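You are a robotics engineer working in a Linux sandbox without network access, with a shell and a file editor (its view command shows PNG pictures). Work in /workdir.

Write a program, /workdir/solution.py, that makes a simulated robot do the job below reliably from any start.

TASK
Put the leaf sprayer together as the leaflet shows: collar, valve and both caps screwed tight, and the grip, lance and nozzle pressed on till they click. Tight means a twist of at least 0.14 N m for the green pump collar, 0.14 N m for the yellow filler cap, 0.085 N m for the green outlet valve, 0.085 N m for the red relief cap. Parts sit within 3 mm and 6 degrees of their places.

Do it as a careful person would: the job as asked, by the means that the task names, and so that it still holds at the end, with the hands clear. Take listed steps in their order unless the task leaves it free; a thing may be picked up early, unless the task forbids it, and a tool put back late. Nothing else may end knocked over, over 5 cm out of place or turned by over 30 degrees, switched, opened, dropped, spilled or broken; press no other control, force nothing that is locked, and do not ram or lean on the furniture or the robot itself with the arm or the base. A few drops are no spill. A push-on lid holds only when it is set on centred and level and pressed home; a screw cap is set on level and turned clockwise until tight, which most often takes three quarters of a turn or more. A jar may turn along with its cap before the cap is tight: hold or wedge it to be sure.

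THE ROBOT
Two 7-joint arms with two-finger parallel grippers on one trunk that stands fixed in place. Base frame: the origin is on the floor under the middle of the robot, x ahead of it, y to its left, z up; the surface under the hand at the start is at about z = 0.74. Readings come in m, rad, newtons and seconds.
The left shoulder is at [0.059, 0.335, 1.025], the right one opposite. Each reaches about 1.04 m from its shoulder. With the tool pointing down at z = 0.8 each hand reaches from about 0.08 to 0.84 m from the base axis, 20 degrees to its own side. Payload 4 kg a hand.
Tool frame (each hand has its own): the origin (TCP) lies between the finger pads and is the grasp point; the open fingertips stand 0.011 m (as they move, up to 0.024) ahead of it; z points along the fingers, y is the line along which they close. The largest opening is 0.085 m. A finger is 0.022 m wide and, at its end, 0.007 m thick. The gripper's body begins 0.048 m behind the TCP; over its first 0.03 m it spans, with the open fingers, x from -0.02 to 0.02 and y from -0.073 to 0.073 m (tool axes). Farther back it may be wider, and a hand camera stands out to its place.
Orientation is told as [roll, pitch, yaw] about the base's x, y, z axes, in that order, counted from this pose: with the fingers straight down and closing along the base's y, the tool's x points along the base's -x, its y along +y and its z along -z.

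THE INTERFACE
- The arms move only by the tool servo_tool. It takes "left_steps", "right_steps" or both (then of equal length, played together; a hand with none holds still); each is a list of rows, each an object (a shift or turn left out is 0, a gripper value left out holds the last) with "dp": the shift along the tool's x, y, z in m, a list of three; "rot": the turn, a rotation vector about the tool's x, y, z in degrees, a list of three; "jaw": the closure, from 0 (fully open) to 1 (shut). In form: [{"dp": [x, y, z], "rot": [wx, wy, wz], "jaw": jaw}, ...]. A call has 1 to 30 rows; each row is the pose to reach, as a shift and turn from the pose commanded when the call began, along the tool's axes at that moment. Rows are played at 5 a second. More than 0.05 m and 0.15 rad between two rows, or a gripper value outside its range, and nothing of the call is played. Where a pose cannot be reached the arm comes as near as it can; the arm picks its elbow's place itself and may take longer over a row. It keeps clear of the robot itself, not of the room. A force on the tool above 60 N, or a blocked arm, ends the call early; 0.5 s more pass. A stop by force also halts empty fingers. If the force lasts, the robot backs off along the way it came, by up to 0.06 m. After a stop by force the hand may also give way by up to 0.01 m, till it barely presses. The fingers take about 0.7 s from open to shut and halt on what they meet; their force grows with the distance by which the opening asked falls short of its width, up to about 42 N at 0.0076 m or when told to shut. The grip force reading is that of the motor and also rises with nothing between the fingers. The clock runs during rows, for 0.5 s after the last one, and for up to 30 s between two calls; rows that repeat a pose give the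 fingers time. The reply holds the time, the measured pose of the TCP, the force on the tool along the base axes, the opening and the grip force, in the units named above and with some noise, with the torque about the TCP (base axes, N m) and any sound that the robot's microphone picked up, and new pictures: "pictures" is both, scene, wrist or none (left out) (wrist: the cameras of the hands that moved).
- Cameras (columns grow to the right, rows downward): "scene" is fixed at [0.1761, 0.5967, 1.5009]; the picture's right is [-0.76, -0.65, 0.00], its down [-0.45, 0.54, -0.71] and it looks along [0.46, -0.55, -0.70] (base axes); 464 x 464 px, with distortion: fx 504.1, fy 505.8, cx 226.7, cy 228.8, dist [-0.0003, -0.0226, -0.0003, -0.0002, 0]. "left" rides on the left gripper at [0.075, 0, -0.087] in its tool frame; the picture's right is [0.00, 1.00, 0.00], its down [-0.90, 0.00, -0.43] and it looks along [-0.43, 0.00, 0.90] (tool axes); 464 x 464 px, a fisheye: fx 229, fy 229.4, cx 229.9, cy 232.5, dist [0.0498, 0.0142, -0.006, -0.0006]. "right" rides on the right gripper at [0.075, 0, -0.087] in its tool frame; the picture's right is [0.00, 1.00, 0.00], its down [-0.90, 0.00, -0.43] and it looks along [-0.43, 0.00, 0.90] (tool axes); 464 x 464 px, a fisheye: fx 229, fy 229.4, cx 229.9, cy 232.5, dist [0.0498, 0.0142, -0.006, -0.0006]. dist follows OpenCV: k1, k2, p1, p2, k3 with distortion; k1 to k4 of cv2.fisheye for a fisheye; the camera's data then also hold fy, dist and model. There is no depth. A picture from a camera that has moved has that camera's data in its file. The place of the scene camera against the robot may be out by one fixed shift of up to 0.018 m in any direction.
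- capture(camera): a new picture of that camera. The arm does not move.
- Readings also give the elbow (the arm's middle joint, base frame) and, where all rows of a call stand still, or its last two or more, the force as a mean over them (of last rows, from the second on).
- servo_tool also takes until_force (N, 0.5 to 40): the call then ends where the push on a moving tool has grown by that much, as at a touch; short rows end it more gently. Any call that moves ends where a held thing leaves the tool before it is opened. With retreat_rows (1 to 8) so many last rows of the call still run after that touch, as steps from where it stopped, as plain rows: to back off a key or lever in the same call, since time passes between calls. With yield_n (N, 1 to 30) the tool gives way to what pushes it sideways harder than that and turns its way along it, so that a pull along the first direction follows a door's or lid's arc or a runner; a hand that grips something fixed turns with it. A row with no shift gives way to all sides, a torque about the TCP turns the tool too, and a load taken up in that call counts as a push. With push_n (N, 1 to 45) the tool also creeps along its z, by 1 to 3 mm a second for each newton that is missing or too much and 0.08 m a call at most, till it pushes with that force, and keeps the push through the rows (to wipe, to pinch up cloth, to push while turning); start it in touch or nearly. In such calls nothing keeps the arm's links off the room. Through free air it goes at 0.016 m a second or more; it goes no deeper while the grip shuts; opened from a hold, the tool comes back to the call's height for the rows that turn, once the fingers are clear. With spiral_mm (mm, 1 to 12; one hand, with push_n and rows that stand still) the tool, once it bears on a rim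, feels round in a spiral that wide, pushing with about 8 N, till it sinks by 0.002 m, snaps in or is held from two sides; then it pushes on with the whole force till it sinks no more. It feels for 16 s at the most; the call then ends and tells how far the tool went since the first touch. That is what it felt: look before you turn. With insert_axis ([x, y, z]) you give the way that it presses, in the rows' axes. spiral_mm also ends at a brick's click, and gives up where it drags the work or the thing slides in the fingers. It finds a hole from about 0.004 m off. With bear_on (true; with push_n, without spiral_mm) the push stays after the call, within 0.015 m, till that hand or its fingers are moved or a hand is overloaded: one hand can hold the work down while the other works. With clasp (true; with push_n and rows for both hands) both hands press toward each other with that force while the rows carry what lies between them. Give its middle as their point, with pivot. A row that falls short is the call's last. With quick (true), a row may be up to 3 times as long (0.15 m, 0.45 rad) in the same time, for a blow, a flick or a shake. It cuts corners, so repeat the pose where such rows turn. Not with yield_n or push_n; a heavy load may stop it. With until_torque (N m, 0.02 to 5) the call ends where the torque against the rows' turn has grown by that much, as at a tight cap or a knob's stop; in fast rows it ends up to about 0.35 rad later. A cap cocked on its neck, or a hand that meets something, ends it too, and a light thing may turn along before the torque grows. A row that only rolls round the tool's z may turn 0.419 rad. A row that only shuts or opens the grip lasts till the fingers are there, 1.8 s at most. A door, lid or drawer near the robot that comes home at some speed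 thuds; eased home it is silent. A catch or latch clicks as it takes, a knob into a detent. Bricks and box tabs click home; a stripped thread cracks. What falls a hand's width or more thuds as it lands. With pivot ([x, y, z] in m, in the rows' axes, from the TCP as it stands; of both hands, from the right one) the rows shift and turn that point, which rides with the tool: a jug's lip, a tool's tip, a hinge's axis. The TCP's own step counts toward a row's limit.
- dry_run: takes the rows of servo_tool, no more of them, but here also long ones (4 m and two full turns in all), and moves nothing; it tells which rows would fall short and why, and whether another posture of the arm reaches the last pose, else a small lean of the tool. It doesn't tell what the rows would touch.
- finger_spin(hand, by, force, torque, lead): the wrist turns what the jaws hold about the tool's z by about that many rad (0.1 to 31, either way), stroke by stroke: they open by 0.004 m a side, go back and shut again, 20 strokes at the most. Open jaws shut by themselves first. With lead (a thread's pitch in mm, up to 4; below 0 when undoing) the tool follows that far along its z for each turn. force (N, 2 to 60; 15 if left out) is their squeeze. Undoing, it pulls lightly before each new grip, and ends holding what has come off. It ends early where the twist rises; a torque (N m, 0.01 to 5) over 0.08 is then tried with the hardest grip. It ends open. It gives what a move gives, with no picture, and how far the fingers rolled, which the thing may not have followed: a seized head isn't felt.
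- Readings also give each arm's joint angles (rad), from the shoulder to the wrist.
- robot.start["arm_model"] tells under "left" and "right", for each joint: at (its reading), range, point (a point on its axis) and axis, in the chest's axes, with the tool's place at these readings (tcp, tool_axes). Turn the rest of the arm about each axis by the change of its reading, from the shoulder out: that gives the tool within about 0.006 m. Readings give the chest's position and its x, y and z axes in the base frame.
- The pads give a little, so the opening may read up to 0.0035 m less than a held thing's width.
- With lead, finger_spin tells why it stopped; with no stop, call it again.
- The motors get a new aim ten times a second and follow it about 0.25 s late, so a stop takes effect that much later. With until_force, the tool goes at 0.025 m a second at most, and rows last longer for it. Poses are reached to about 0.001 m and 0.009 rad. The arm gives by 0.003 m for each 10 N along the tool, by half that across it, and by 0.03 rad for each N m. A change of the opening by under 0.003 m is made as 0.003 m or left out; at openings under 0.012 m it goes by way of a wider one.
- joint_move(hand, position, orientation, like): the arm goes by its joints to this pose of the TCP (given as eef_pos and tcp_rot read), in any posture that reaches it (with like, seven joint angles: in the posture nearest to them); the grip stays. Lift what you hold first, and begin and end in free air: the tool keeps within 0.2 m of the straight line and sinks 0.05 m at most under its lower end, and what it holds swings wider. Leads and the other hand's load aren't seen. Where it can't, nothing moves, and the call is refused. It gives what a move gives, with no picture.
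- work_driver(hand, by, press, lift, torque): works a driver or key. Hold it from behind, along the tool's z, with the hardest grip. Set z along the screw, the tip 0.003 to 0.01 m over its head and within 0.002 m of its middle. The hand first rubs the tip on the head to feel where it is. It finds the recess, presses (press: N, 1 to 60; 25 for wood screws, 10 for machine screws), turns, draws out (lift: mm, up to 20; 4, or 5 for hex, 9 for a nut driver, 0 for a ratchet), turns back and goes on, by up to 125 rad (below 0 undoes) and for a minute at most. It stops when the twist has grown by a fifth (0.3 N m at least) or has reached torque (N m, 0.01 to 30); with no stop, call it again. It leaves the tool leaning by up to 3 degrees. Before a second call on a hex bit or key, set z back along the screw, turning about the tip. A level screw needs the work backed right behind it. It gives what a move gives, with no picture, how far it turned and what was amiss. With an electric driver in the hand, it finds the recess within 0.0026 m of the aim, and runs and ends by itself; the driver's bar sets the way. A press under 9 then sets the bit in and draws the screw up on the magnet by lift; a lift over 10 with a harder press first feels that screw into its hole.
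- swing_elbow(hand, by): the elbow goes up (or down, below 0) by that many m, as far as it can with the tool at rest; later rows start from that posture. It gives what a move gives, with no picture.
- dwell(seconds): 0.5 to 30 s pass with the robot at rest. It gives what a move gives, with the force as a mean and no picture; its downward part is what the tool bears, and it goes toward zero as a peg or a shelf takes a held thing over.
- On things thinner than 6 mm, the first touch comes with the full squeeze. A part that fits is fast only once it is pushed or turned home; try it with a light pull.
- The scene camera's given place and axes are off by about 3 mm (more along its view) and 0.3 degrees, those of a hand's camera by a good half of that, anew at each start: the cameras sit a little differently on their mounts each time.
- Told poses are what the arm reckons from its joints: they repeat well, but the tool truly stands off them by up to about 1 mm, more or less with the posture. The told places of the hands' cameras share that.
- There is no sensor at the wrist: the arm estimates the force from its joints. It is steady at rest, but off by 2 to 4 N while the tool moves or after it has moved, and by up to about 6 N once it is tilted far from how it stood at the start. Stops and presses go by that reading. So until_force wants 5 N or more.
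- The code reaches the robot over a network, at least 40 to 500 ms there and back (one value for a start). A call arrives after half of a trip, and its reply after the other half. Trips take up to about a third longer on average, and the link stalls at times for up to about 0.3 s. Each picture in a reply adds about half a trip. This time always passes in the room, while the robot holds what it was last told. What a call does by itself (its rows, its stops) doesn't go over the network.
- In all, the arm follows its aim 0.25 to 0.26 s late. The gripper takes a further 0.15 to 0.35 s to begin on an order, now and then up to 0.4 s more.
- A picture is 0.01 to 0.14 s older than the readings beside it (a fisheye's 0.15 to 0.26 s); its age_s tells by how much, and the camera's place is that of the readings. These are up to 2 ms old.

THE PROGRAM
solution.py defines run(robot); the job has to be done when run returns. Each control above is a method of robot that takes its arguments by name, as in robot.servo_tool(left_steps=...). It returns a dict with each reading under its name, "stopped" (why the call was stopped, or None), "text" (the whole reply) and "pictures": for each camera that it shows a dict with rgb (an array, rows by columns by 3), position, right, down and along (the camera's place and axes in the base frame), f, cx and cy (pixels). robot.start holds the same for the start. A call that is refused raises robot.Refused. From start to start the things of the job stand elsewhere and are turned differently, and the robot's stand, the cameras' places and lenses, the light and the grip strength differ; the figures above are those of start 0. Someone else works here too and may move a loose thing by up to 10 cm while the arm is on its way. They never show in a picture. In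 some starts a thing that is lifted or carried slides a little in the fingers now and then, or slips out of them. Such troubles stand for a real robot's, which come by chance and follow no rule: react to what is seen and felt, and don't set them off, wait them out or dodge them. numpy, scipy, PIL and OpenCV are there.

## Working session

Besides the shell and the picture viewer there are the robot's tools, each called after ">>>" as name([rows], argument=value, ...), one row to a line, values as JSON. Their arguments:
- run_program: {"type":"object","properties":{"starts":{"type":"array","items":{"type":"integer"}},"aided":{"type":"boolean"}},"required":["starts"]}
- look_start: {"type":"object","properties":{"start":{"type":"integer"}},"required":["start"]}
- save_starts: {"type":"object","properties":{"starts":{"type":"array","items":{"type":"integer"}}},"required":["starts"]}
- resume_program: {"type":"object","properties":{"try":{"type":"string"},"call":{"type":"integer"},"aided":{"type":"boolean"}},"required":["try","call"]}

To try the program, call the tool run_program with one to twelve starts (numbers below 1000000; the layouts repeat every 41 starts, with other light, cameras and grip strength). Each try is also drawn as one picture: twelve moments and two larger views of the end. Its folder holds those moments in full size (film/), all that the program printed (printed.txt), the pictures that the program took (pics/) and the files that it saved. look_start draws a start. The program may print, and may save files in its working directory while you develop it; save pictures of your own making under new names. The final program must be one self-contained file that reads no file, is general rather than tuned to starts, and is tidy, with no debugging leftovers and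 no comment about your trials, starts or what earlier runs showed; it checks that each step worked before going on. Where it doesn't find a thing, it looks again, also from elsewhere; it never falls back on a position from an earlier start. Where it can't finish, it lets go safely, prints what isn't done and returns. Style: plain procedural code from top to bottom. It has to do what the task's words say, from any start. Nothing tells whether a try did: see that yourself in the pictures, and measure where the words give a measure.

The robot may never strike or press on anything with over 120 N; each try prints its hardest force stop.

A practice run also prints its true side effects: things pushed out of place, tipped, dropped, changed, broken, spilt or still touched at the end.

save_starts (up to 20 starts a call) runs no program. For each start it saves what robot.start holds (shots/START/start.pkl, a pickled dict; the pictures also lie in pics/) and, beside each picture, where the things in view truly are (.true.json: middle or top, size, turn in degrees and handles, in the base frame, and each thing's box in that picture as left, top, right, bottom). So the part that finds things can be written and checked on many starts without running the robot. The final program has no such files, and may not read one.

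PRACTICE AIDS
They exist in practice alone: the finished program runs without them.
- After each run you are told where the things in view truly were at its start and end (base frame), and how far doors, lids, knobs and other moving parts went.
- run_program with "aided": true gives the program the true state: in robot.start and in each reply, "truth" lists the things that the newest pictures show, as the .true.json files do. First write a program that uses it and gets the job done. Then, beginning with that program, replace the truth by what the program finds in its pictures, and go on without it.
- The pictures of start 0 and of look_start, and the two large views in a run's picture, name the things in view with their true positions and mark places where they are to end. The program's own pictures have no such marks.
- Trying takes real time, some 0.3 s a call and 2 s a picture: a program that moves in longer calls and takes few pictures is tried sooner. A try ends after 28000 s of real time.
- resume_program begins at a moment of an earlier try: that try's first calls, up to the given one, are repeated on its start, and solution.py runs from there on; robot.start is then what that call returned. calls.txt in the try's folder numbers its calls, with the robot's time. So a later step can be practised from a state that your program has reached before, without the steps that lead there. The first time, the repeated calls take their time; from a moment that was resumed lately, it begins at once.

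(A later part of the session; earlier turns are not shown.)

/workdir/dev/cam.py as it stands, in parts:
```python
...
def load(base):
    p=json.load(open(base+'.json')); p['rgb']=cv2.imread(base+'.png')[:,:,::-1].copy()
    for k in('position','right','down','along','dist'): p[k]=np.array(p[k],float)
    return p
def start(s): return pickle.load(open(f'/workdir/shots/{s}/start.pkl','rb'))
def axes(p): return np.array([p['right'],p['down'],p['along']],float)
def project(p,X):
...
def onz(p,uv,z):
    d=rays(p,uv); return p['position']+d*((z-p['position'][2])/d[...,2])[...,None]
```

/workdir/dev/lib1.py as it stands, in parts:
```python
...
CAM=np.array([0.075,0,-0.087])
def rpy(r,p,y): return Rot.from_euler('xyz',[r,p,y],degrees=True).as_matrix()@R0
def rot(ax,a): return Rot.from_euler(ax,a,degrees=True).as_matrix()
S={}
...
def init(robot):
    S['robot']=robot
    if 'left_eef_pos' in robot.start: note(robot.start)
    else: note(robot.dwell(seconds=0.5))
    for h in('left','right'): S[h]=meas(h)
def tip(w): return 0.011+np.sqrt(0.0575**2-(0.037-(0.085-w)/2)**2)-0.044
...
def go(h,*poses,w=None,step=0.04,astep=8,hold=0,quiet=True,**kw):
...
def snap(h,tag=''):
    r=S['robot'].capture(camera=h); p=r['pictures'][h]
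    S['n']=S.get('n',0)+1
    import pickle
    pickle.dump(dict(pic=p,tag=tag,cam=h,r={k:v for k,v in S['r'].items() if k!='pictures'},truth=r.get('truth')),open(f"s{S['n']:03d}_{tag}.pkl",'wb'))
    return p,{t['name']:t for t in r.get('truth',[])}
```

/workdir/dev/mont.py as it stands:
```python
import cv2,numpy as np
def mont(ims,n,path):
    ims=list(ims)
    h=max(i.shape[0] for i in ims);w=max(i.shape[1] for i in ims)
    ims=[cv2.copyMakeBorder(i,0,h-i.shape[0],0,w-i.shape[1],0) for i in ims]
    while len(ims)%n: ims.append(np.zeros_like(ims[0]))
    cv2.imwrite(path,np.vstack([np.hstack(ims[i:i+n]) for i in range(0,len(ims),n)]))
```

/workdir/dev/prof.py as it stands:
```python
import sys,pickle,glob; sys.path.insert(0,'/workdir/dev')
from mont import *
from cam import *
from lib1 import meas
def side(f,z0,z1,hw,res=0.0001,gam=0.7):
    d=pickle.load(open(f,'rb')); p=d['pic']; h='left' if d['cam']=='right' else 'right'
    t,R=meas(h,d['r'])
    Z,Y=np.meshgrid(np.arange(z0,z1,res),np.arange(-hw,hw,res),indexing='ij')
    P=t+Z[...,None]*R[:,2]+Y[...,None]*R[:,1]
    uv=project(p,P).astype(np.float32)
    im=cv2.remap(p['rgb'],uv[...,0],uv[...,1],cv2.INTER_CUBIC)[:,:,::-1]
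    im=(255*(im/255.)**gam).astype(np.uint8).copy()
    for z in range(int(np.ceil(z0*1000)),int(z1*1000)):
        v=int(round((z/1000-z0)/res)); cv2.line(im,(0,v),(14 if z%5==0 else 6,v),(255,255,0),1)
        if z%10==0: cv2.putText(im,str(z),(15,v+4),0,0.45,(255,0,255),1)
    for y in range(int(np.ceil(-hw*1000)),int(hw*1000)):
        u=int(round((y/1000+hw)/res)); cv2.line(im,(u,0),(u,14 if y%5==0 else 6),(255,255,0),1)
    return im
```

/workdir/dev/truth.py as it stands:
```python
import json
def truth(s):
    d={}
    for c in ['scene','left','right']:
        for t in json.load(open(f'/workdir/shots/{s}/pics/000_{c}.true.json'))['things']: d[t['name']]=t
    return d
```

View /workdir/dev/a.png

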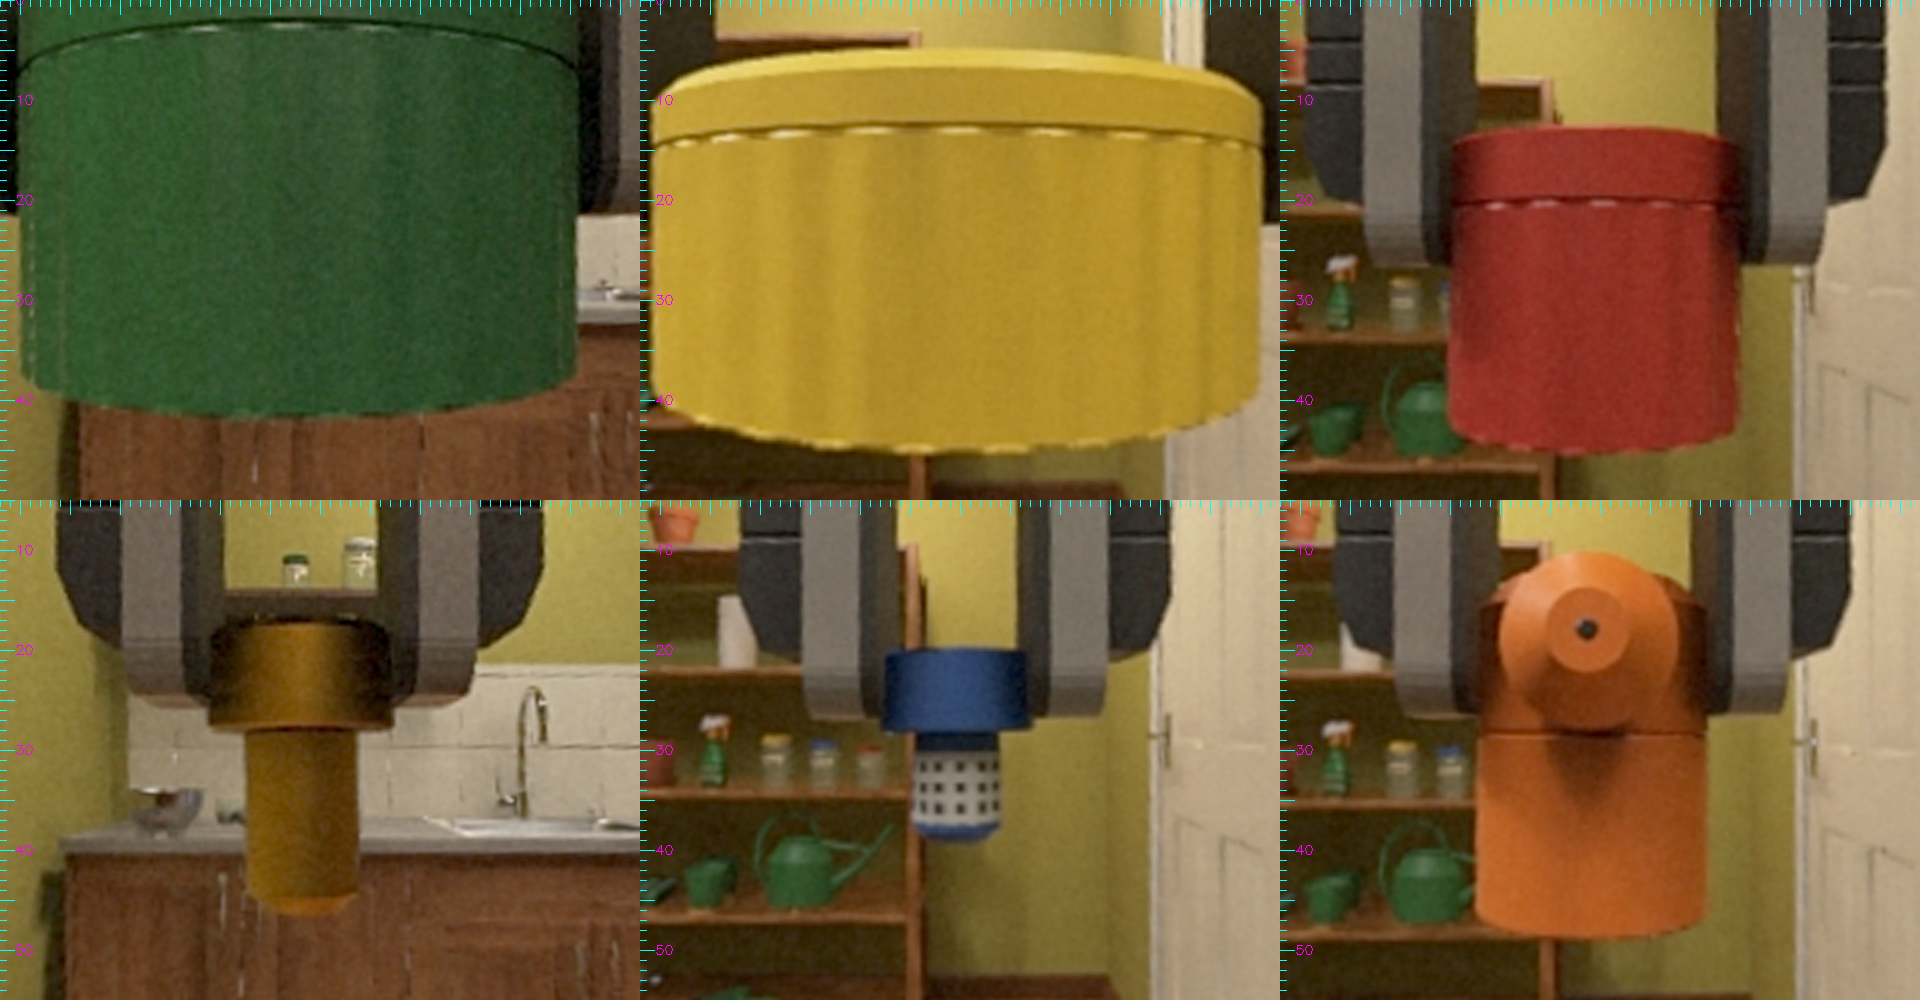

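View /workdir/dev/b.png

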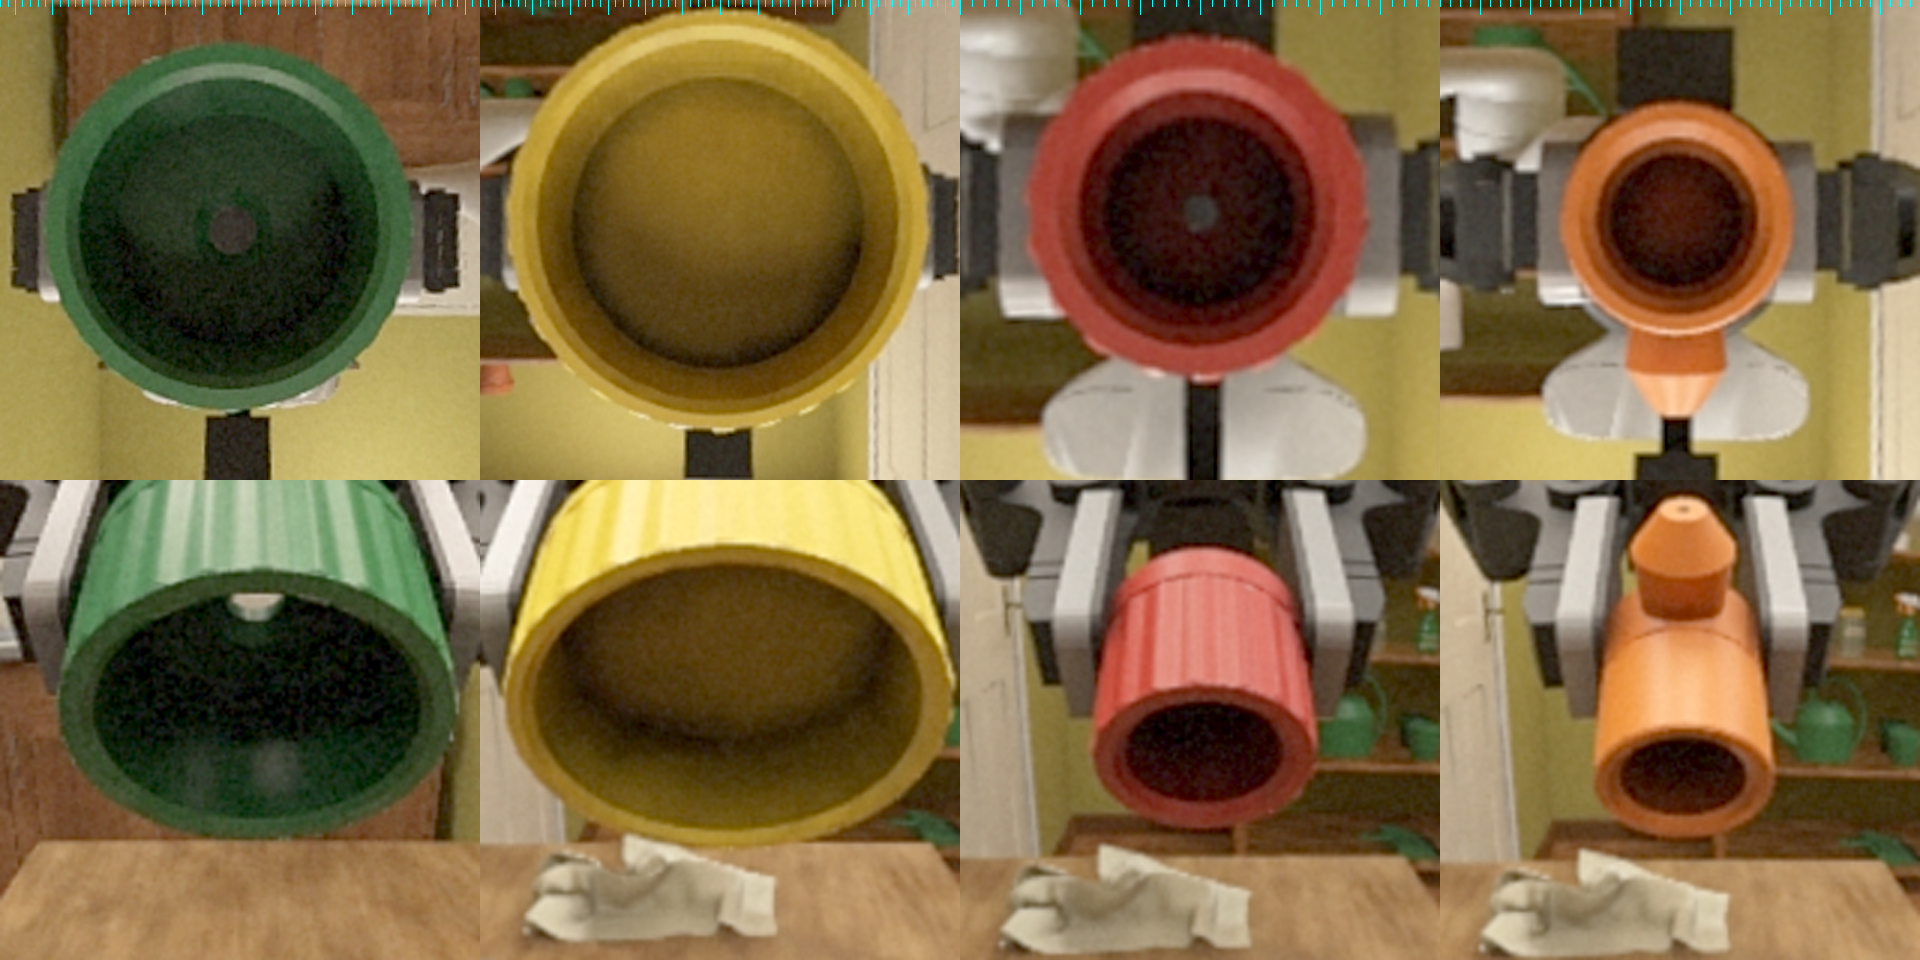

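```bash
cd /workdir
cat dev/lib1.py > solution.py; cat >> solution.py <<'E'
def view(h,c,R,dist,off,tag):
    d=R@np.array([off,0,1.0]); d/=np.linalg.norm(d)
    p=np.array(c)-d*dist-R@CAM
    go(h,(p,R),hold=1); snap(h,tag)
def run(robot):
    init(robot)
    T={t['name']:t for t in robot.start['truth']}
    k=np.array(T['sprayer tank']['centre'])
    Rs=lambda yaw,el: rot('z',yaw)@rot('y',-el)@rpy(0,0,180)
    # right hand: camera on top, nearly level
    go('right',([0.45,-0.3,1.05],rpy(0,0,-90)),([0.45,-0.3,1.05],rpy(0,0,-179)))
    go('left',([0.45,0.3,1.05],rpy(0,0,90)),([0.45,0.3,1.05],rpy(0,0,179)))
    for h,n,yaw in(('right','dip tube',0),('right','filler strainer',0),('left','pump barrel',0),('left','black pump grip',0)):
        c=np.array(T[n]['centre'])
        top=T[n]['foot_top_z'][1]
        for el in (15,40):
            R=Rs(yaw,el)
            view(h,[c[0],c[1],top],R,0.14,-0.25 if el==15 else -0.1,n.replace(' ','-')+f'_{el}')
        go(h,([0.5,S[h][0][1],1.0],R))
    go('left',([0.45,0.4,1.05],rpy(0,0,179)))
    go('right',([0.45,-0.2,1.05],rpy(0,0,-179)))
    c=k+[0,0.025,0.06]
    for yaw in(-179,-135,-90,-45,0):
        view('right',c,rpy(0,0,yaw),0.15,-0.15,f'tank_{yaw}')
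    for dx,dy in((0,0.06),(0,-0.06),(-0.035,0),(0.035,0)):
        view('right',c+[dx,dy,0],rpy(0,0,0),0.125,0,f'port')
    view('right',k+[0,0.025,0],rpy(0,-45,0),0.25,-0.1,'front')
    view('right',k+[0,0.025,0],rpy(0,-45,0),0.30,0.1,'front')
    go('right',([0.45,-0.3,1.0],rpy(0,0,0)))
    c=np.array(T['dip tube']['centre'])
    view('right',c,rpy(0,-50,0),0.15,-0.1,'dipside')
    go('left',([0.45,0.4,1.05],rpy(0,0,90)),([0.45,0.4,1.05],rpy(0,0,10)))
    c=np.array(T['pump barrel']['centre'])
    view('left',c,rot('z',-10)@rpy(0,-50,0),0.16,-0.1,'barrelside')
E
cd dev; python3 - <<'E'
from truth import truth
for s in (14,20,22):
    print(s,[(n,t['centre'],t['tilt']) for n,t in truth(s).items() if n in('pump barrel','black pump grip','filler strainer','sprayer tank')])
E
```

```text
14 [('pump barrel', [0.716, 0.159, 0.797], 0), ('filler strainer', [0.86, -0.398, 0.766], 0), ('black pump grip', [0.613, 0.137, 0.763], 0), ('sprayer tank', [0.61, -0.125, 0.81], 0)]
20 [('pump barrel', [0.774, 0.228, 0.797], 0), ('filler strainer', [0.871, -0.14, 0.766], 0), ('black pump grip', [0.655, 0.492, 0.755], 0), ('sprayer tank', [0.66, 0.025, 0.81], 0)]
22 [('pump barrel', [0.73, 0.328, 0.797], 0), ('filler strainer', [0.821, -0.257, 0.766], 0), ('black pump grip', [0.614, 0.158, 0.763], 0), ('sprayer tank', [0.61, -0.025, 0.81], 0)]
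```

```bash
cd /workdir && cat dev/lib1.py > solution.py; cat >> solution.py <<'E'
def view(h,c,R,dist,off,tag):
    d=R@np.array([off,0,1.0]); d/=np.linalg.norm(d)
    p=np.array(c)-d*dist-R@CAM
    go(h,(p,R),hold=1); snap(h,tag); print(tag,S['r'][h+'_joint angles'])
def run(robot):
    init(robot)
    T={t['name']:t for t in robot.start['truth']}
    k=np.array(T['sprayer tank']['centre'])
    for h,n in(('right','filler strainer'),('right','dip tube'),('left','pump barrel'),('left','black pump grip')):
        c=np.array(T[n]['centre']); top=T[n]['foot_top_z'][1]
        go(h,([0.6,c[1],0.98],rpy(0,-35,0)))
        view(h,[c[0],c[1],top],rpy(0,-35,0),0.12,-0.2,n.replace(' ','-')+'_top')
        view(h,c+[0,0,0.01],rpy(0,-65,0),0.13,-0.15,n.replace(' ','-')+'_side')
        go(h,([0.6,c[1],0.98],rpy(0,-35,0)))
    go('left',([0.45,0.4,1.05],rpy(0,0,0)))
    c=k+[0,0.025,0.06]
    go('right',([0.55,-0.2,1.0],rpy(0,0,0)))
    for dx,dy in((0,0.06),(0,-0.06),(-0.035,0),(0.035,0)):
        view('right',c+[dx,dy,0],rpy(0,0,0),0.125,0,f'port')
    for yaw in(-45,-90,-135,-179):
        view('right',c,rpy(0,0,yaw),0.13,-0.6,f'tank_{yaw}')
    go('right',([0.5,-0.15,1.0],rpy(0,0,-90)),([0.5,-0.15,1.0],rpy(0,0,0)))
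    view('right',k+[0,0.025,0.03],rpy(0,-60,0),0.2,-0.1,'front')
    view('right',k+[0,0.025,0.03],rpy(0,-75,0),0.25,-0.1,'front')
    go('right',([0.5,-0.15,1.1],rpy(0,-20,0)))
    snap('right','over')
E
```

```text
(no output)
```

>>> run_program(starts=[28], aided=true)

```text
start 28: the program ran to its end; ended at 78 s after 49 calls; force stops 0; side effects: none; picture: runs/008_start28/film.png
truly, at the start (base frame, m): pump seal middle [0.545, -0.049, 0.753], turned 155.0 degrees; pump barrel middle [0.666, 0.225, 0.797], turned -108.0 degrees; valve ball middle [0.546, 0.221, 0.758], turned 119.0 degrees; pump plunger middle [0.72, 0.16, 0.803], turned -90.0 degrees; filler strainer middle [0.861, -0.339, 0.766], turned -161.0 degrees; dip tube middle [0.76, -0.45, 0.802], turned -90.0 degrees; nozzle filter middle [0.578, -0.308, 0.758], turned -141.0 degrees; relief poppet middle [0.436, 0.106, 0.754], turned -25.0 degrees; green pump collar middle [0.783, 0.272, 0.765], turned -177.0 degrees; black pump grip middle [0.64, 0.155, 0.763], turned 124.0 degrees; yellow filler cap middle [0.636, -0.461, 0.762], turned -20.0 degrees; green outlet valve middle [0.488, -0.324, 0.753], turned 154.0 degrees; brass lance middle [0.73, 0.24, 0.793], turned -90.0 degrees; orange nozzle middle [0.628, -0.31, 0.766], turned -90.0 degrees; red relief cap middle [0.56, -0.423, 0.763], turned 43.0 degrees; sprayer tank middle [0.66, -0.125, 0.81], turned -90.0 degrees
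truly, at the end (base frame, m): pump seal middle [0.545, -0.049, 0.753], turned 155.0 degrees; pump barrel middle [0.642, 0.307, 0.762], turned -31.0 degrees; valve ball middle [0.546, 0.221, 0.758], turned 119.0 degrees; pump plunger middle [0.72, 0.16, 0.803], turned -90.0 degrees; filler strainer middle [0.861, -0.339, 0.766], turned -161.0 degrees; dip tube middle [0.76, -0.45, 0.802], turned -90.0 degrees; nozzle filter middle [0.578, -0.308, 0.758], turned -141.0 degrees; relief poppet middle [0.436, 0.106, 0.754], turned -25.0 degrees; green pump collar middle [0.783, 0.272, 0.765], turned -177.0 degrees; black pump grip middle [0.64, 0.155, 0.763], turned 124.0 degrees; yellow filler cap middle [0.636, -0.461, 0.762], turned -20.0 degrees; green outlet valve middle [0.488, -0.324, 0.753], turned 154.0 degrees; brass lance middle [0.73, 0.24, 0.793], turned -90.0 degrees; orange nozzle middle [0.628, -0.31, 0.766], turned -90.0 degrees; red relief cap middle [0.56, -0.423, 0.763], turned 43.0 degrees; sprayer tank middle [0.66, -0.125, 0.81], turned -90.0 degrees
filler-strainer_top [-0.316, 1.197, -0.869, 0.949, 1.159, 0.742, 2.578]
filler-strainer_side [-0.524, 1.265, -0.92, 1.611, 2.793, 0.764, 1.103]
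dip-tube_top [-0.689, 1.007, -1.021, 1.328, 1.175, 0.712, 2.597]
dip-tube_side [-0.972, 1.309, -1.192, 1.916, 2.81, 0.773, 1.382]
pump-barrel_top [0.051, 0.625, -0.265, 1.728, 0.991, 0.337, 2.049]
pump-barrel_side [0.911, 0.974, 0.846, 2.276, 0.03, -0.927, 2.384]
black-pump-grip_top [0.576, 0.73, 0.288, 1.803, 0.625, 0.073, 2.115]
black-pump-grip_side [1.197, 1.159, 0.939, 2.25, -0.112, -0.819, 2.192]
right t 48.6 err [-20.1 -16.2   8.2] 0.52 F [0.7, -0.1, -0.2] T [0.1, 0.21, -0.06] w 0.0851 None {'right hand out of reach, approached as far as the arm can': 'row 7 (row 7: joint 4 at its end (1 is at the shoulder); short by 0.027 m and 0.0 rad)'}
port [0.417, 1.269, 0.894, 0.045, 2.258, -1.836, -0.382]
port [0.391, 1.18, 0.923, 0.398, 2.302, -1.705, -0.073]
port [0.56, 1.126, 0.944, 0.586, 2.32, -1.637, -0.094]
right t 54.3 err [-36.4  -0.4  -0.5] 0.45 F [-0.5, 0.3, 0.0] T [0.01, 0.09, 0.09] w 0.0851 None {'right hand out of reach, approached as far as the arm can': 'row 2 (row 2: joint 4 at its end (1 is at the shoulder); short by 0.037 m and 0.0 rad)'}
port [0.353, 1.283, 1.082, 0.037, 2.073, -1.834, -0.316]
tank_-45 [0.738, 1.159, 1.311, 0.883, 2.046, -1.646, -0.681]
tank_-90 [0.763, 1.175, 1.377, 0.92, 1.997, -1.663, -1.433]
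tank_-135 [0.791, 1.201, 1.456, 0.955, 1.936, -1.693, -2.196]
tank_-179 [0.805, 1.229, 1.522, 0.951, 1.88, -1.731, -2.96]
front [1.124, 0.593, 0.559, 2.183, 2.372, 0.524, 0.079]
front [1.421, 0.864, 0.627, 2.429, 2.325, 0.969, -0.358]
```

```bash
cd /workdir/runs/008_start28 && ls *.pkl | tr '\n' ' '; cat >> /workdir/dev/prof.py <<'E'
def axview(f,base,z0,z1,hw,res=0.000125,gam=0.6,axis=(0,0,1)):
    d=pickle.load(open(f,'rb')) if isinstance(f,str) else {'pic':f}; p=d['pic']; a=np.array(axis,float)
    s=np.cross(np.array(base)-p['position'],a); s/=np.linalg.norm(s)
    Z,Y=np.meshgrid(np.arange(z1,z0,-res),np.arange(-hw,hw,res),indexing='ij')
    uv=project(p,np.array(base)+Z[...,None]*a+Y[...,None]*s).astype(np.float32)
    im=cv2.remap(p['rgb'],uv[...,0],uv[...,1],cv2.INTER_CUBIC)[:,:,::-1]
    im=(255*(im/255.)**gam).astype(np.uint8).copy()
    for z in range(int(np.ceil(z0*1000)),int(z1*1000)):
        v=int(round((z1-z/1000)/res)); cv2.line(im,(0,v),(14 if z%5==0 else 6,v),(255,255,0),1)
        if z%10==0: cv2.putText(im,str(z),(15,v+4),0,0.45,(255,0,255),1)
    for y in range(int(np.ceil(-hw*1000)),int(hw*1000)):
        u=int(round((y/1000+hw)/res)); cv2.line(im,(u,0),(u,14 if y%5==0 else 6),(255,255,0),1)
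    return im
E
python3 - <<'E'
import sys; sys.path.insert(0,'/workdir/dev')
from prof import *
g=lambda n:glob.glob(f's*_{n}.pkl')[0]
ims=[axview(g('dip-tube_side'),[0.76,-0.45,0.749],-0.008,0.115,0.028),axview(g('pump-barrel_side'),[0.666,0.225,0.749],-0.008,0.115,0.028)]
ims.append(np.vstack([axview(g('filler-strainer_side'),[0.861,-0.339,0.74],-0.01,0.065,0.028),axview(g('black-pump-grip_side'),[0.64,0.155,0.749],-0.008,0.04,0.028)]))
ims.append(np.vstack([axview(g('dip-tube_top'),[0.76,-0.45,0.749],0.085,0.12,0.028),axview(g('pump-barrel_top'),[0.666,0.225,0.749],0.05,0.135,0.028)]))
mont(ims,4,'/workdir/dev/a.png')
E
```

```text
s001_filler-strainer_top.pkl s002_filler-strainer_side.pkl s003_dip-tube_top.pkl s004_dip-tube_side.pkl s005_pump-barrel_top.pkl s006_pump-barrel_side.pkl s007_black-pump-grip_top.pkl s008_black-pump-grip_side.pkl s009_port.pkl s010_port.pkl s011_port.pkl s012_port.pkl s013_tank_-45.pkl s014_tank_-90.pkl s015_tank_-135.pkl s016_tank_-179.pkl s017_front.pkl s018_front.pkl s019_over.pkl 
```

View /workdir/dev/a.png

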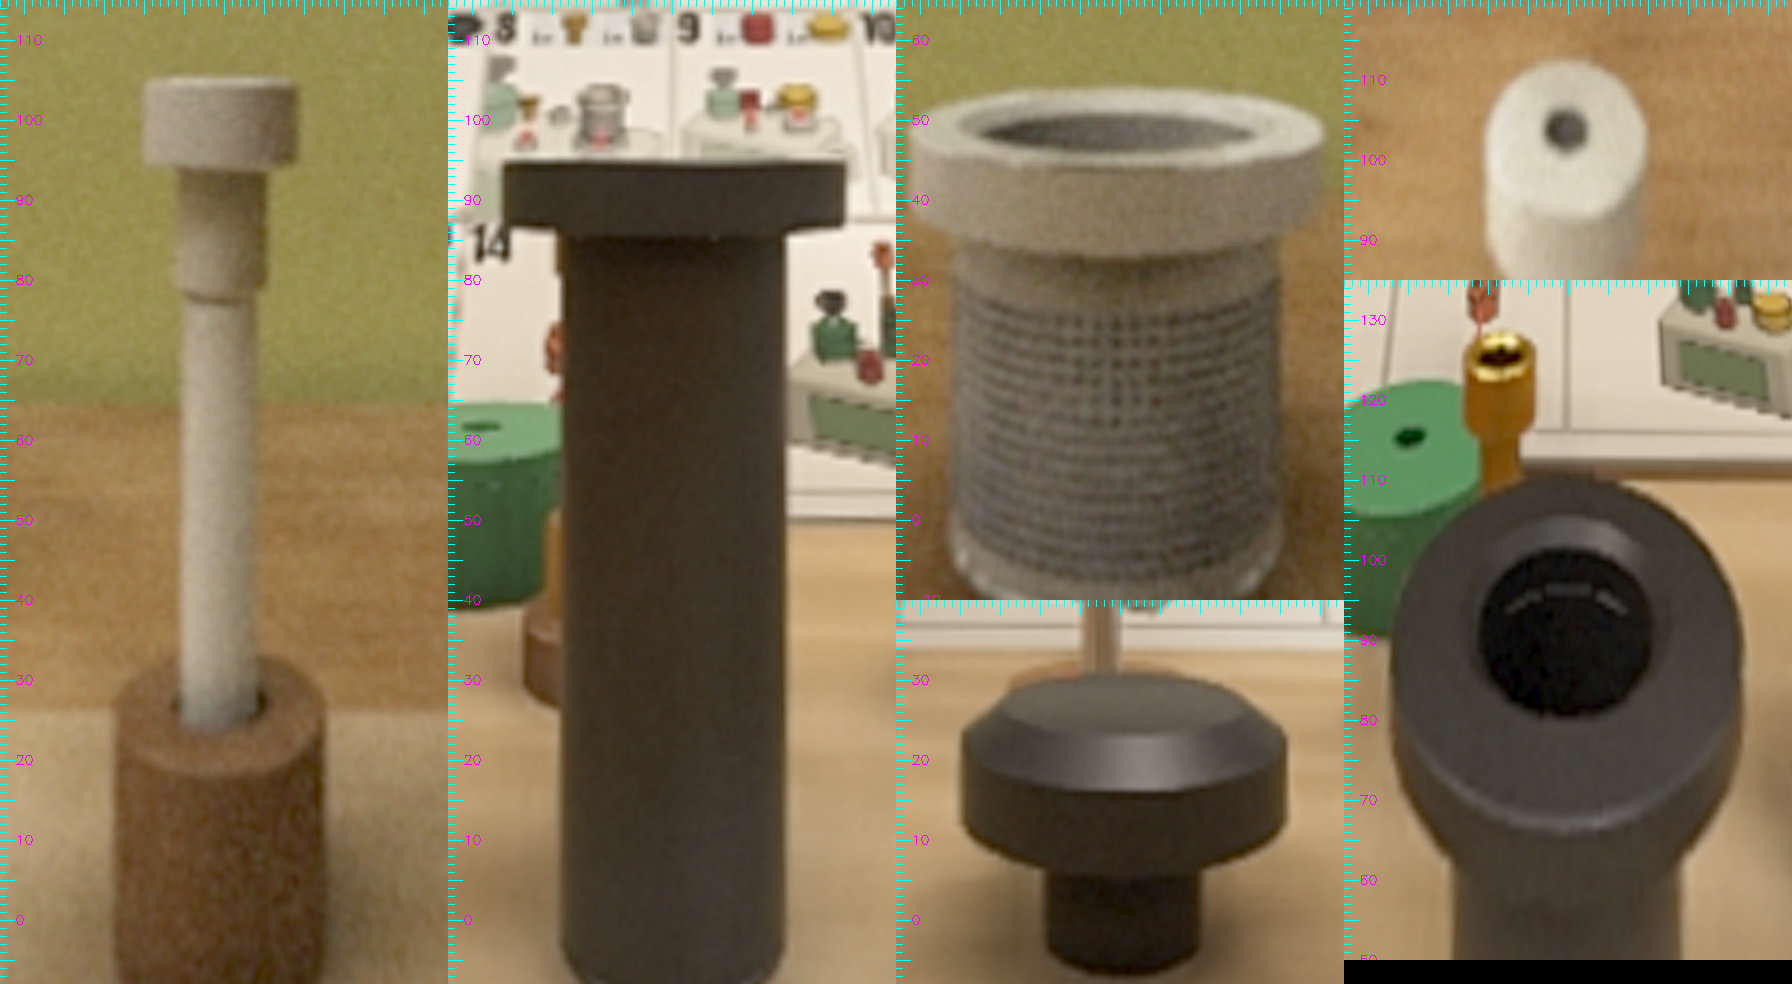

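```bash
cd /workdir/runs/008_start28
python3 - <<'E'
import sys; sys.path.insert(0,'/workdir/dev')
from prof import *
from scipy.optimize import least_squares
from scipy.ndimage import map_coordinates, gaussian_filter
def topview(p,c,z,hx,hy,res):
    X,Y=np.meshgrid(np.arange(hx,-hx,-res),np.arange(hy,-hy,-res),indexing='ij')
    uv=project(p,np.stack([c[0]+X,c[1]+Y,z+0*X],-1)).astype(np.float32)
    return cv2.remap(p['rgb'],uv[...,0],uv[...,1],cv2.INTER_CUBIC)[:,:,::-1].copy()
P=[pickle.load(open(f,'rb'))['pic'] for f in sorted(glob.glob('s0*_port.pkl')+glob.glob('s0*tank_*.pkl'))]
k=np.array([0.66,-0.125,0])
for name,x0 in dict(pump=[0,0.085,0.87,0.0145],fill=[0,-0.03,0.866,0.021],rel=[-0.035,0.03,0.866,0.006],out=[0.035,0.03,0.866,0.006]).items():
    x=np.array(x0,float)
    # coarse
    best=None
    a=np.linspace(0,2*np.pi,48,endpoint=False);U=np.stack([np.cos(a),np.sin(a),0*a],1)
    G=[gaussian_filter(p['rgb'].mean(2),0.6) for p in P]
    def samp(g,uv): return map_coordinates(g,[uv[...,1],uv[...,0]],order=1)
    for dx in np.arange(-.006,.0061,.001):
      for dy in np.arange(-.012,.0121,.001):
        for dz in np.arange(-.008,.0081,.002):
            c=k+x[:3]+[dx,dy,dz]
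            s=sum((samp(g,project(p,c+U*(x[3]+.0015)))-samp(g,project(p,c+U*(x[3]-.0015)))).mean() for p,g in zip(P,G))
            if best is None or s>best[0]: best=(s,dx,dy,dz)
    x[:3]+=best[1:]
    for it in range(4):
        obs=[]
        for p,g in zip(P,G):
            t=np.linspace(-.0015,.0015,31)
            pr=samp(g,project(p,k+x[:3]+U[:,None]*(x[3]+t)[None,:,None]))
            gr=np.gradient(pr,axis=1); w=np.clip(gr-0.6*gr.max(1,keepdims=True),0,None)+1e-9
            r=x[3]+(w*t).sum(1)/w.sum(1)
            obs.append(project(p,k+x[:3]+U*r[:,None]))
        def res(x): return np.concatenate([np.linalg.norm(onz(p,o,x[2])[:,:2]-k[:2]-x[:2],axis=1)-x[3] for p,o in zip(P,obs)])*1000
        f=least_squares(res,x,loss='soft_l1',f_scale=0.2,x_scale=1e-3); x=f.x
    print(name,(x*1000).round(2),np.std(f.fun).round(2), [ (np.linalg.lstsq(np.c_[U[:,:2],np.ones(48)],r,rcond=None)[0]).round(1).tolist() for r in f.fun.reshape(len(P),48)])
d=pickle.load(open('s018_front.pkl','rb'))
a=axview(d['pic'],[0.66,-0.1,0.749],-0.02,0.14,0.16,res=0.0002,gam=1)
p=pickle.load(open('s019_over.pkl','rb'))['pic']
b=topview(p,[0.66,-0.1],0.749,0.17,0.45,0.0009/1.6)
cv2.imwrite('/workdir/dev/a.png',np.vstack([a[:,:1600],b[:,:1600]]))
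E
```

```text
pump [-5.400e-01  8.585e+01  8.677e+02  1.489e+01] 0.83 [[-0.9, -1.3, -0.1], [-0.9, 1.2, -0.2], [-0.4, -0.7, -0.1], [-1.4, -0.2, -0.1], [0.6, -0.5, -0.0], [0.6, 0.3, 0.2], [0.8, 0.6, 0.1], [0.5, 0.5, 0.2]]
fill [ -1.03 -35.79 858.52  21.06] 0.74 [[-0.8, -1.0, -0.1], [-0.8, 1.3, -0.0], [-0.2, -0.3, -0.1], [-1.2, -0.1, -0.1], [0.4, -0.1, -0.1], [0.6, -0.0, 0.0], [0.7, 0.4, 0.1], [0.6, 0.2, 0.4]]
rel [-37.85  26.09 855.78   6.31] 0.79 [[-0.9, -1.2, -0.1], [-0.9, 1.4, -0.2], [-0.4, -0.4, -0.1], [-1.4, -0.2, -0.1], [0.7, -0.4, 0.0], [0.4, -0.1, 0.1], [0.6, 0.5, 0.1], [0.4, 0.4, 0.0]]
out [ 36.45  25.86 856.     6.4 ] 0.78 [[-0.9, -1.1, -0.2], [-0.8, 1.3, -0.2], [-0.6, -0.4, -0.1], [-1.4, -0.2, -0.2], [0.5, -0.3, 0.1], [0.7, 0.1, 0.1], [0.4, 0.5, 0.3], [0.7, 0.3, 0.0]]
```

View /workdir/dev/a.png

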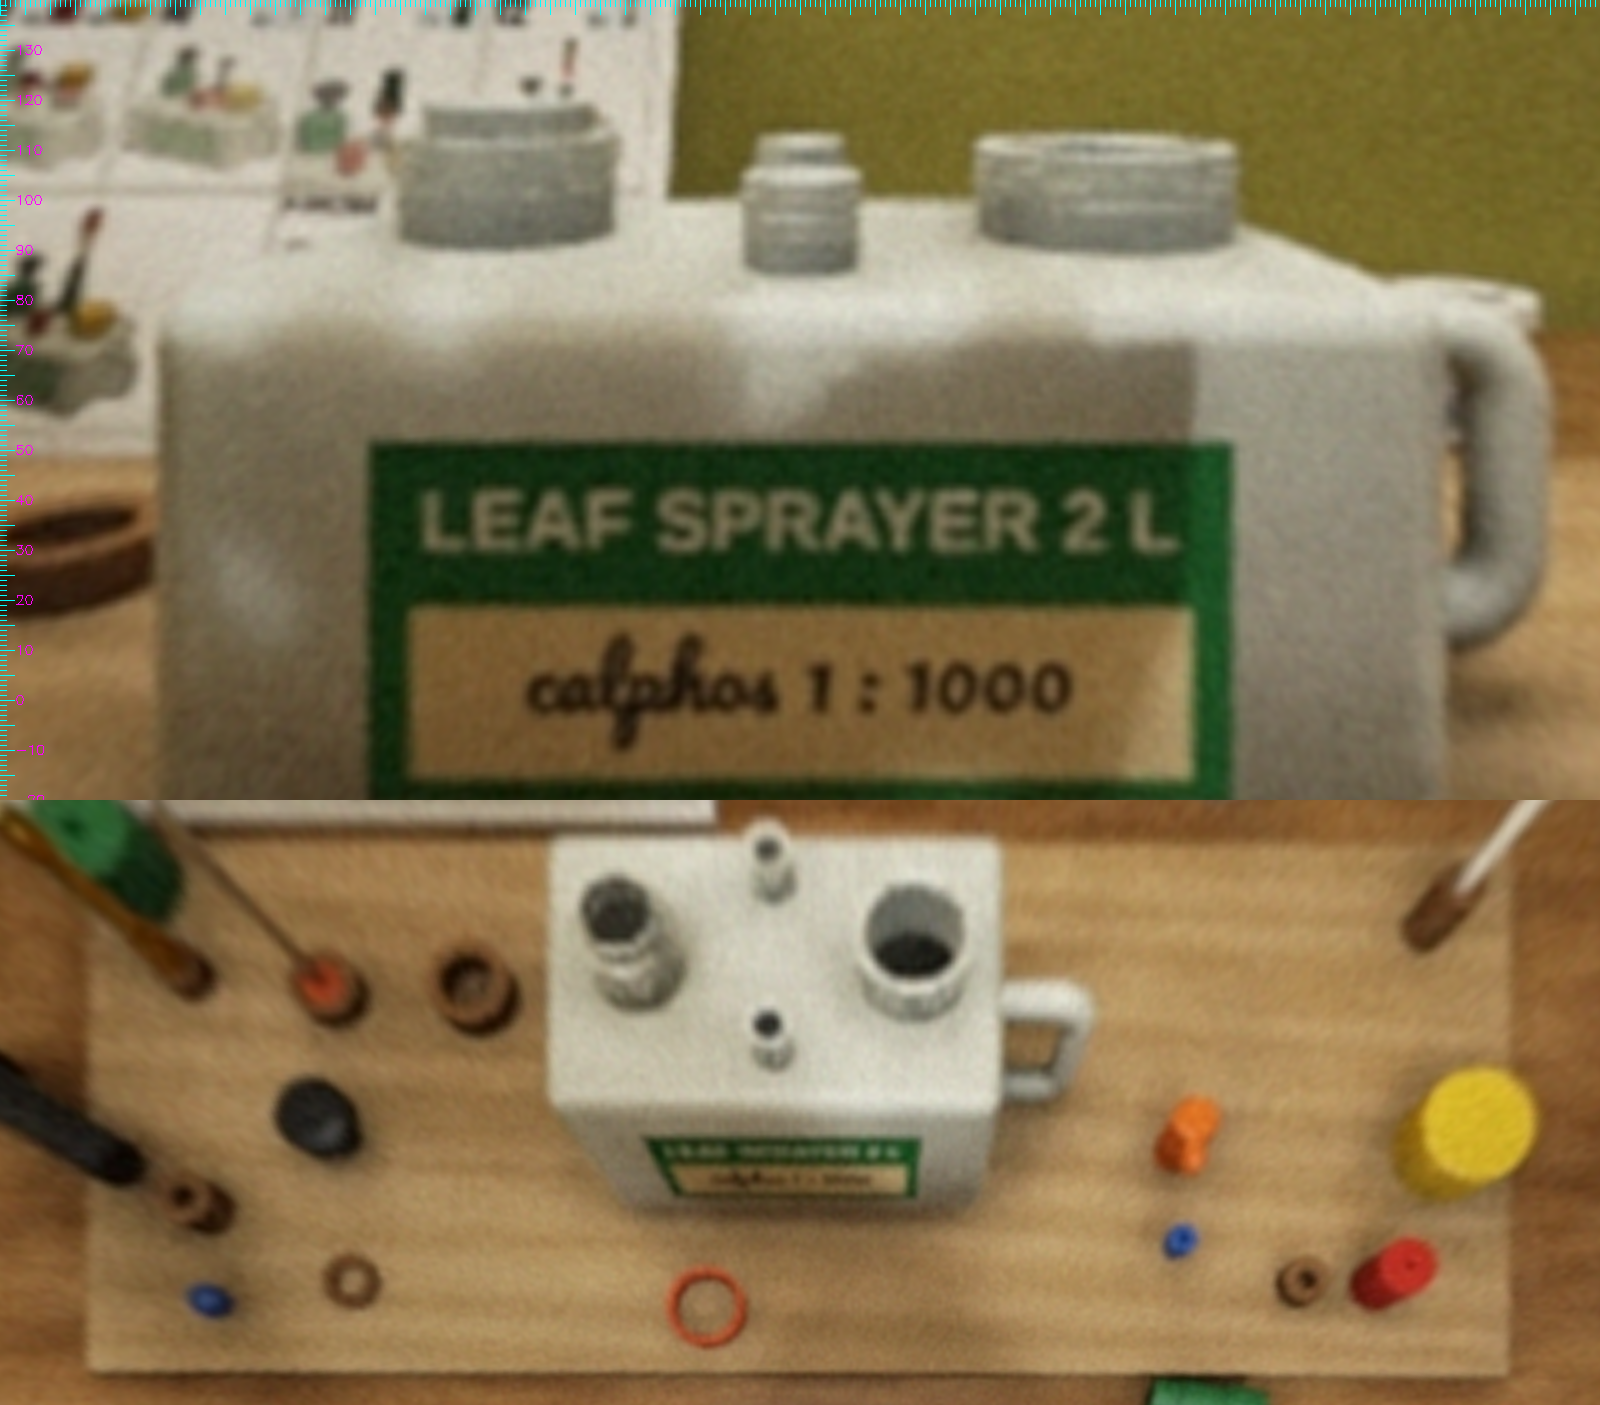

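```bash
cd /workdir/runs/008_start28 && cat > /workdir/dev/ports.py <<'E'
import sys; sys.path.insert(0,'/workdir/dev')
from prof import *
from scipy.optimize import least_squares
from scipy.ndimage import map_coordinates, gaussian_filter
from scipy.spatial.transform import Rotation as Rot
np.set_printoptions(suppress=True,precision=2,linewidth=160)
def fix(p,e):
    A=axes(p); q=dict(p); q['position']=p['position']+e[:3]@A; B=Rot.from_rotvec(e[3:6]).as_matrix().T@A
    q['right'],q['down'],q['along']=B
    if len(e)>6: q['f']=p['f']*(1+e[6]); q['fy']=p['fy']*(1+e[6])
    return q
def samp(g,uv): return map_coordinates(g,[uv[...,1],uv[...,0]],order=1)
def fit(P,k,nf=6):
    G=[gaussian_filter(p['rgb'].mean(2),0.6) for p in P]
    a=np.linspace(0,2*np.pi,48,endpoint=False);U=np.stack([np.cos(a),np.sin(a),0*a],1)
    X=np.array([[0,0.06,0.869,0.0148],[0,-0.062,0.859,0.021],[-0.037,0,0.857,0.0063],[0.037,0,0.857,0.0063]]); e=np.zeros(nf)
    for it in range(6):
        obs=[]; W=.003 if it<2 else .0012
        for p,g in zip(P,G):
            p=fix(p,e); o=[]
            for x in X:
                t=np.linspace(-W,W,31)
                pr=samp(g,project(p,k+x[:3]+U[:,None]*(x[3]+t)[None,:,None]))
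                gr=np.gradient(pr,axis=1); w=np.clip(gr-0.6*gr.max(1,keepdims=True),0,None)+1e-9
                o.append(project(p,k+x[:3]+U*(x[3]+(w*t).sum(1)/w.sum(1))[:,None]))
            obs.append(o)
        def res(v):
            X=v[:16].reshape(4,4)
            return np.concatenate([np.linalg.norm(onz(fix(p,v[16:]),o,x[2])[:,:2]-k[:2]-x[:2],axis=1)-x[3] for p,oo in zip(P,obs) for o,x in zip(oo,X)]+[v[16:19]*0.3,v[19:22]*0.3])*1000
        f=least_squares(res,np.r_[X.ravel(),e],loss='soft_l1',f_scale=0.2,x_scale=1e-3); X=f.x[:16].reshape(4,4); e=f.x[16:]
    print(X*1000,e*1000,np.std(f.fun))
    for r in f.fun[:-6].reshape(len(P),4,48): print([np.linalg.lstsq(np.c_[U[:,:2],np.ones(48)],q,rcond=None)[0].round(1).tolist() for q in r])
if __name__=='__main__':
    P=[pickle.load(open(f,'rb'))['pic'] for f in sorted(glob.glob('s0*_port.pkl')+glob.glob('s0*tank_*.pkl'))]
    fit(P,np.array([0.66,-0.1,0])); fit(P,np.array([0.66,-0.1,0]),7)
    P=[load(f'../005_start1/pics/{n:03d}_right') for n in(6,9,16,22,25)]
    fit(P,np.array([0.61,-0.05,0]))
E
python3 /workdir/dev/ports.py
```

```text
[[  0.12  58.75 872.9   14.34]
 [  0.42 -58.77 864.03  20.33]
 [-35.58   0.84 861.75   6.08]
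 [ 36.09   1.06 861.81   6.18]] [ 0.05  2.45 -0.   -2.38  2.82 -4.82] 0.24587337628332814
[[0.0, 0.2, 0.0], [0.0, 0.1, -0.0], [-0.2, 0.1, 0.1], [0.2, 0.0, -0.1]]
[[-0.0, 0.0, -0.2], [0.0, -0.0, 0.1], [0.1, 0.0, -0.0], [0.1, 0.1, -0.1]]
[[0.0, -0.2, -0.1], [0.1, 0.0, -0.0], [-0.1, -0.1, -0.1], [-0.0, -0.1, -0.1]]
[[-0.1, -0.0, -0.0], [-0.1, -0.0, -0.0], [-0.1, -0.1, -0.0], [-0.1, -0.1, -0.1]]
[[0.0, -0.4, 0.0], [-0.2, -0.0, -0.0], [0.2, -0.0, 0.0], [-0.1, -0.0, 0.1]]
[[0.1, 0.1, 0.2], [0.1, -0.1, 0.0], [0.1, -0.0, 0.1], [0.2, 0.1, 0.1]]
[[0.2, 0.1, 0.1], [0.1, 0.1, 0.0], [0.2, 0.2, 0.0], [-0.2, 0.2, 0.2]]
[[-0.2, 0.1, 0.1], [-0.2, -0.0, 0.1], [-0.2, -0.0, -0.1], [-0.1, -0.1, -0.0]]
[[  0.12  58.67 874.25  14.33]
 [  0.43 -58.76 865.34  20.34]
 [-35.55   0.84 863.02   6.08]
 [ 36.07   1.06 863.08   6.17]] [ 0.12  2.97 -0.03 -2.5   2.4  -4.99 -7.02] 0.24588191040678023
[[0.0, 0.2, 0.0], [-0.0, 0.0, 0.0], [-0.2, 0.1, 0.1], [0.2, 0.0, -0.1]]
[[-0.1, 0.1, -0.1], [0.1, -0.0, 0.1], [0.0, -0.0, -0.0], [0.1, 0.1, -0.1]]
[[0.0, -0.2, -0.1], [0.1, 0.0, -0.0], [-0.0, -0.1, -0.1], [-0.0, -0.1, -0.1]]
[[-0.0, -0.1, -0.0], [-0.1, -0.0, -0.0], [-0.1, -0.1, -0.0], [-0.1, -0.1, -0.1]]
[[-0.1, -0.4, -0.0], [-0.2, -0.0, -0.0], [0.2, -0.0, 0.0], [-0.1, -0.0, 0.1]]
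[[0.1, 0.1, 0.2], [0.1, -0.1, 0.0], [0.1, -0.0, 0.1], [0.2, 0.1, 0.1]]
[[0.2, 0.1, 0.0], [0.1, 0.1, 0.0], [0.2, 0.2, 0.0], [-0.2, 0.2, 0.2]]
[[-0.2, 0.1, 0.1], [-0.1, 0.0, 0.1], [-0.2, -0.0, -0.1], [-0.1, -0.1, -0.0]]
[[ -0.84  59.5  868.21  14.32]
 [ -0.78 -58.37 858.99  20.42]
 [-36.64   1.6  856.98   6.15]
 [ 35.19   1.57 857.28   6.19]] [ 0.24 -2.19 -0.35 -6.19 -0.21 -3.94] 0.2452969076012193
[[0.1, 0.1, -0.0], [0.1, -0.2, 0.1], [0.0, -0.1, -0.0], [0.2, -0.0, -0.1]]
[[-0.2, -0.1, 0.1], [-0.2, -0.2, -0.0], [-0.2, -0.1, -0.0], [-0.2, -0.1, 0.1]]
[[0.1, 0.1, 0.1], [-0.0, -0.0, -0.0], [0.0, 0.1, -0.0], [-0.0, 0.1, 0.2]]
[[-0.0, 0.2, -0.2], [-0.1, 0.1, 0.0], [-0.1, 0.0, -0.0], [-0.1, 0.1, -0.2]]
[[0.0, -0.1, -0.0], [0.1, 0.4, -0.0], [0.2, 0.1, 0.1], [0.1, 0.1, 0.1]]
```

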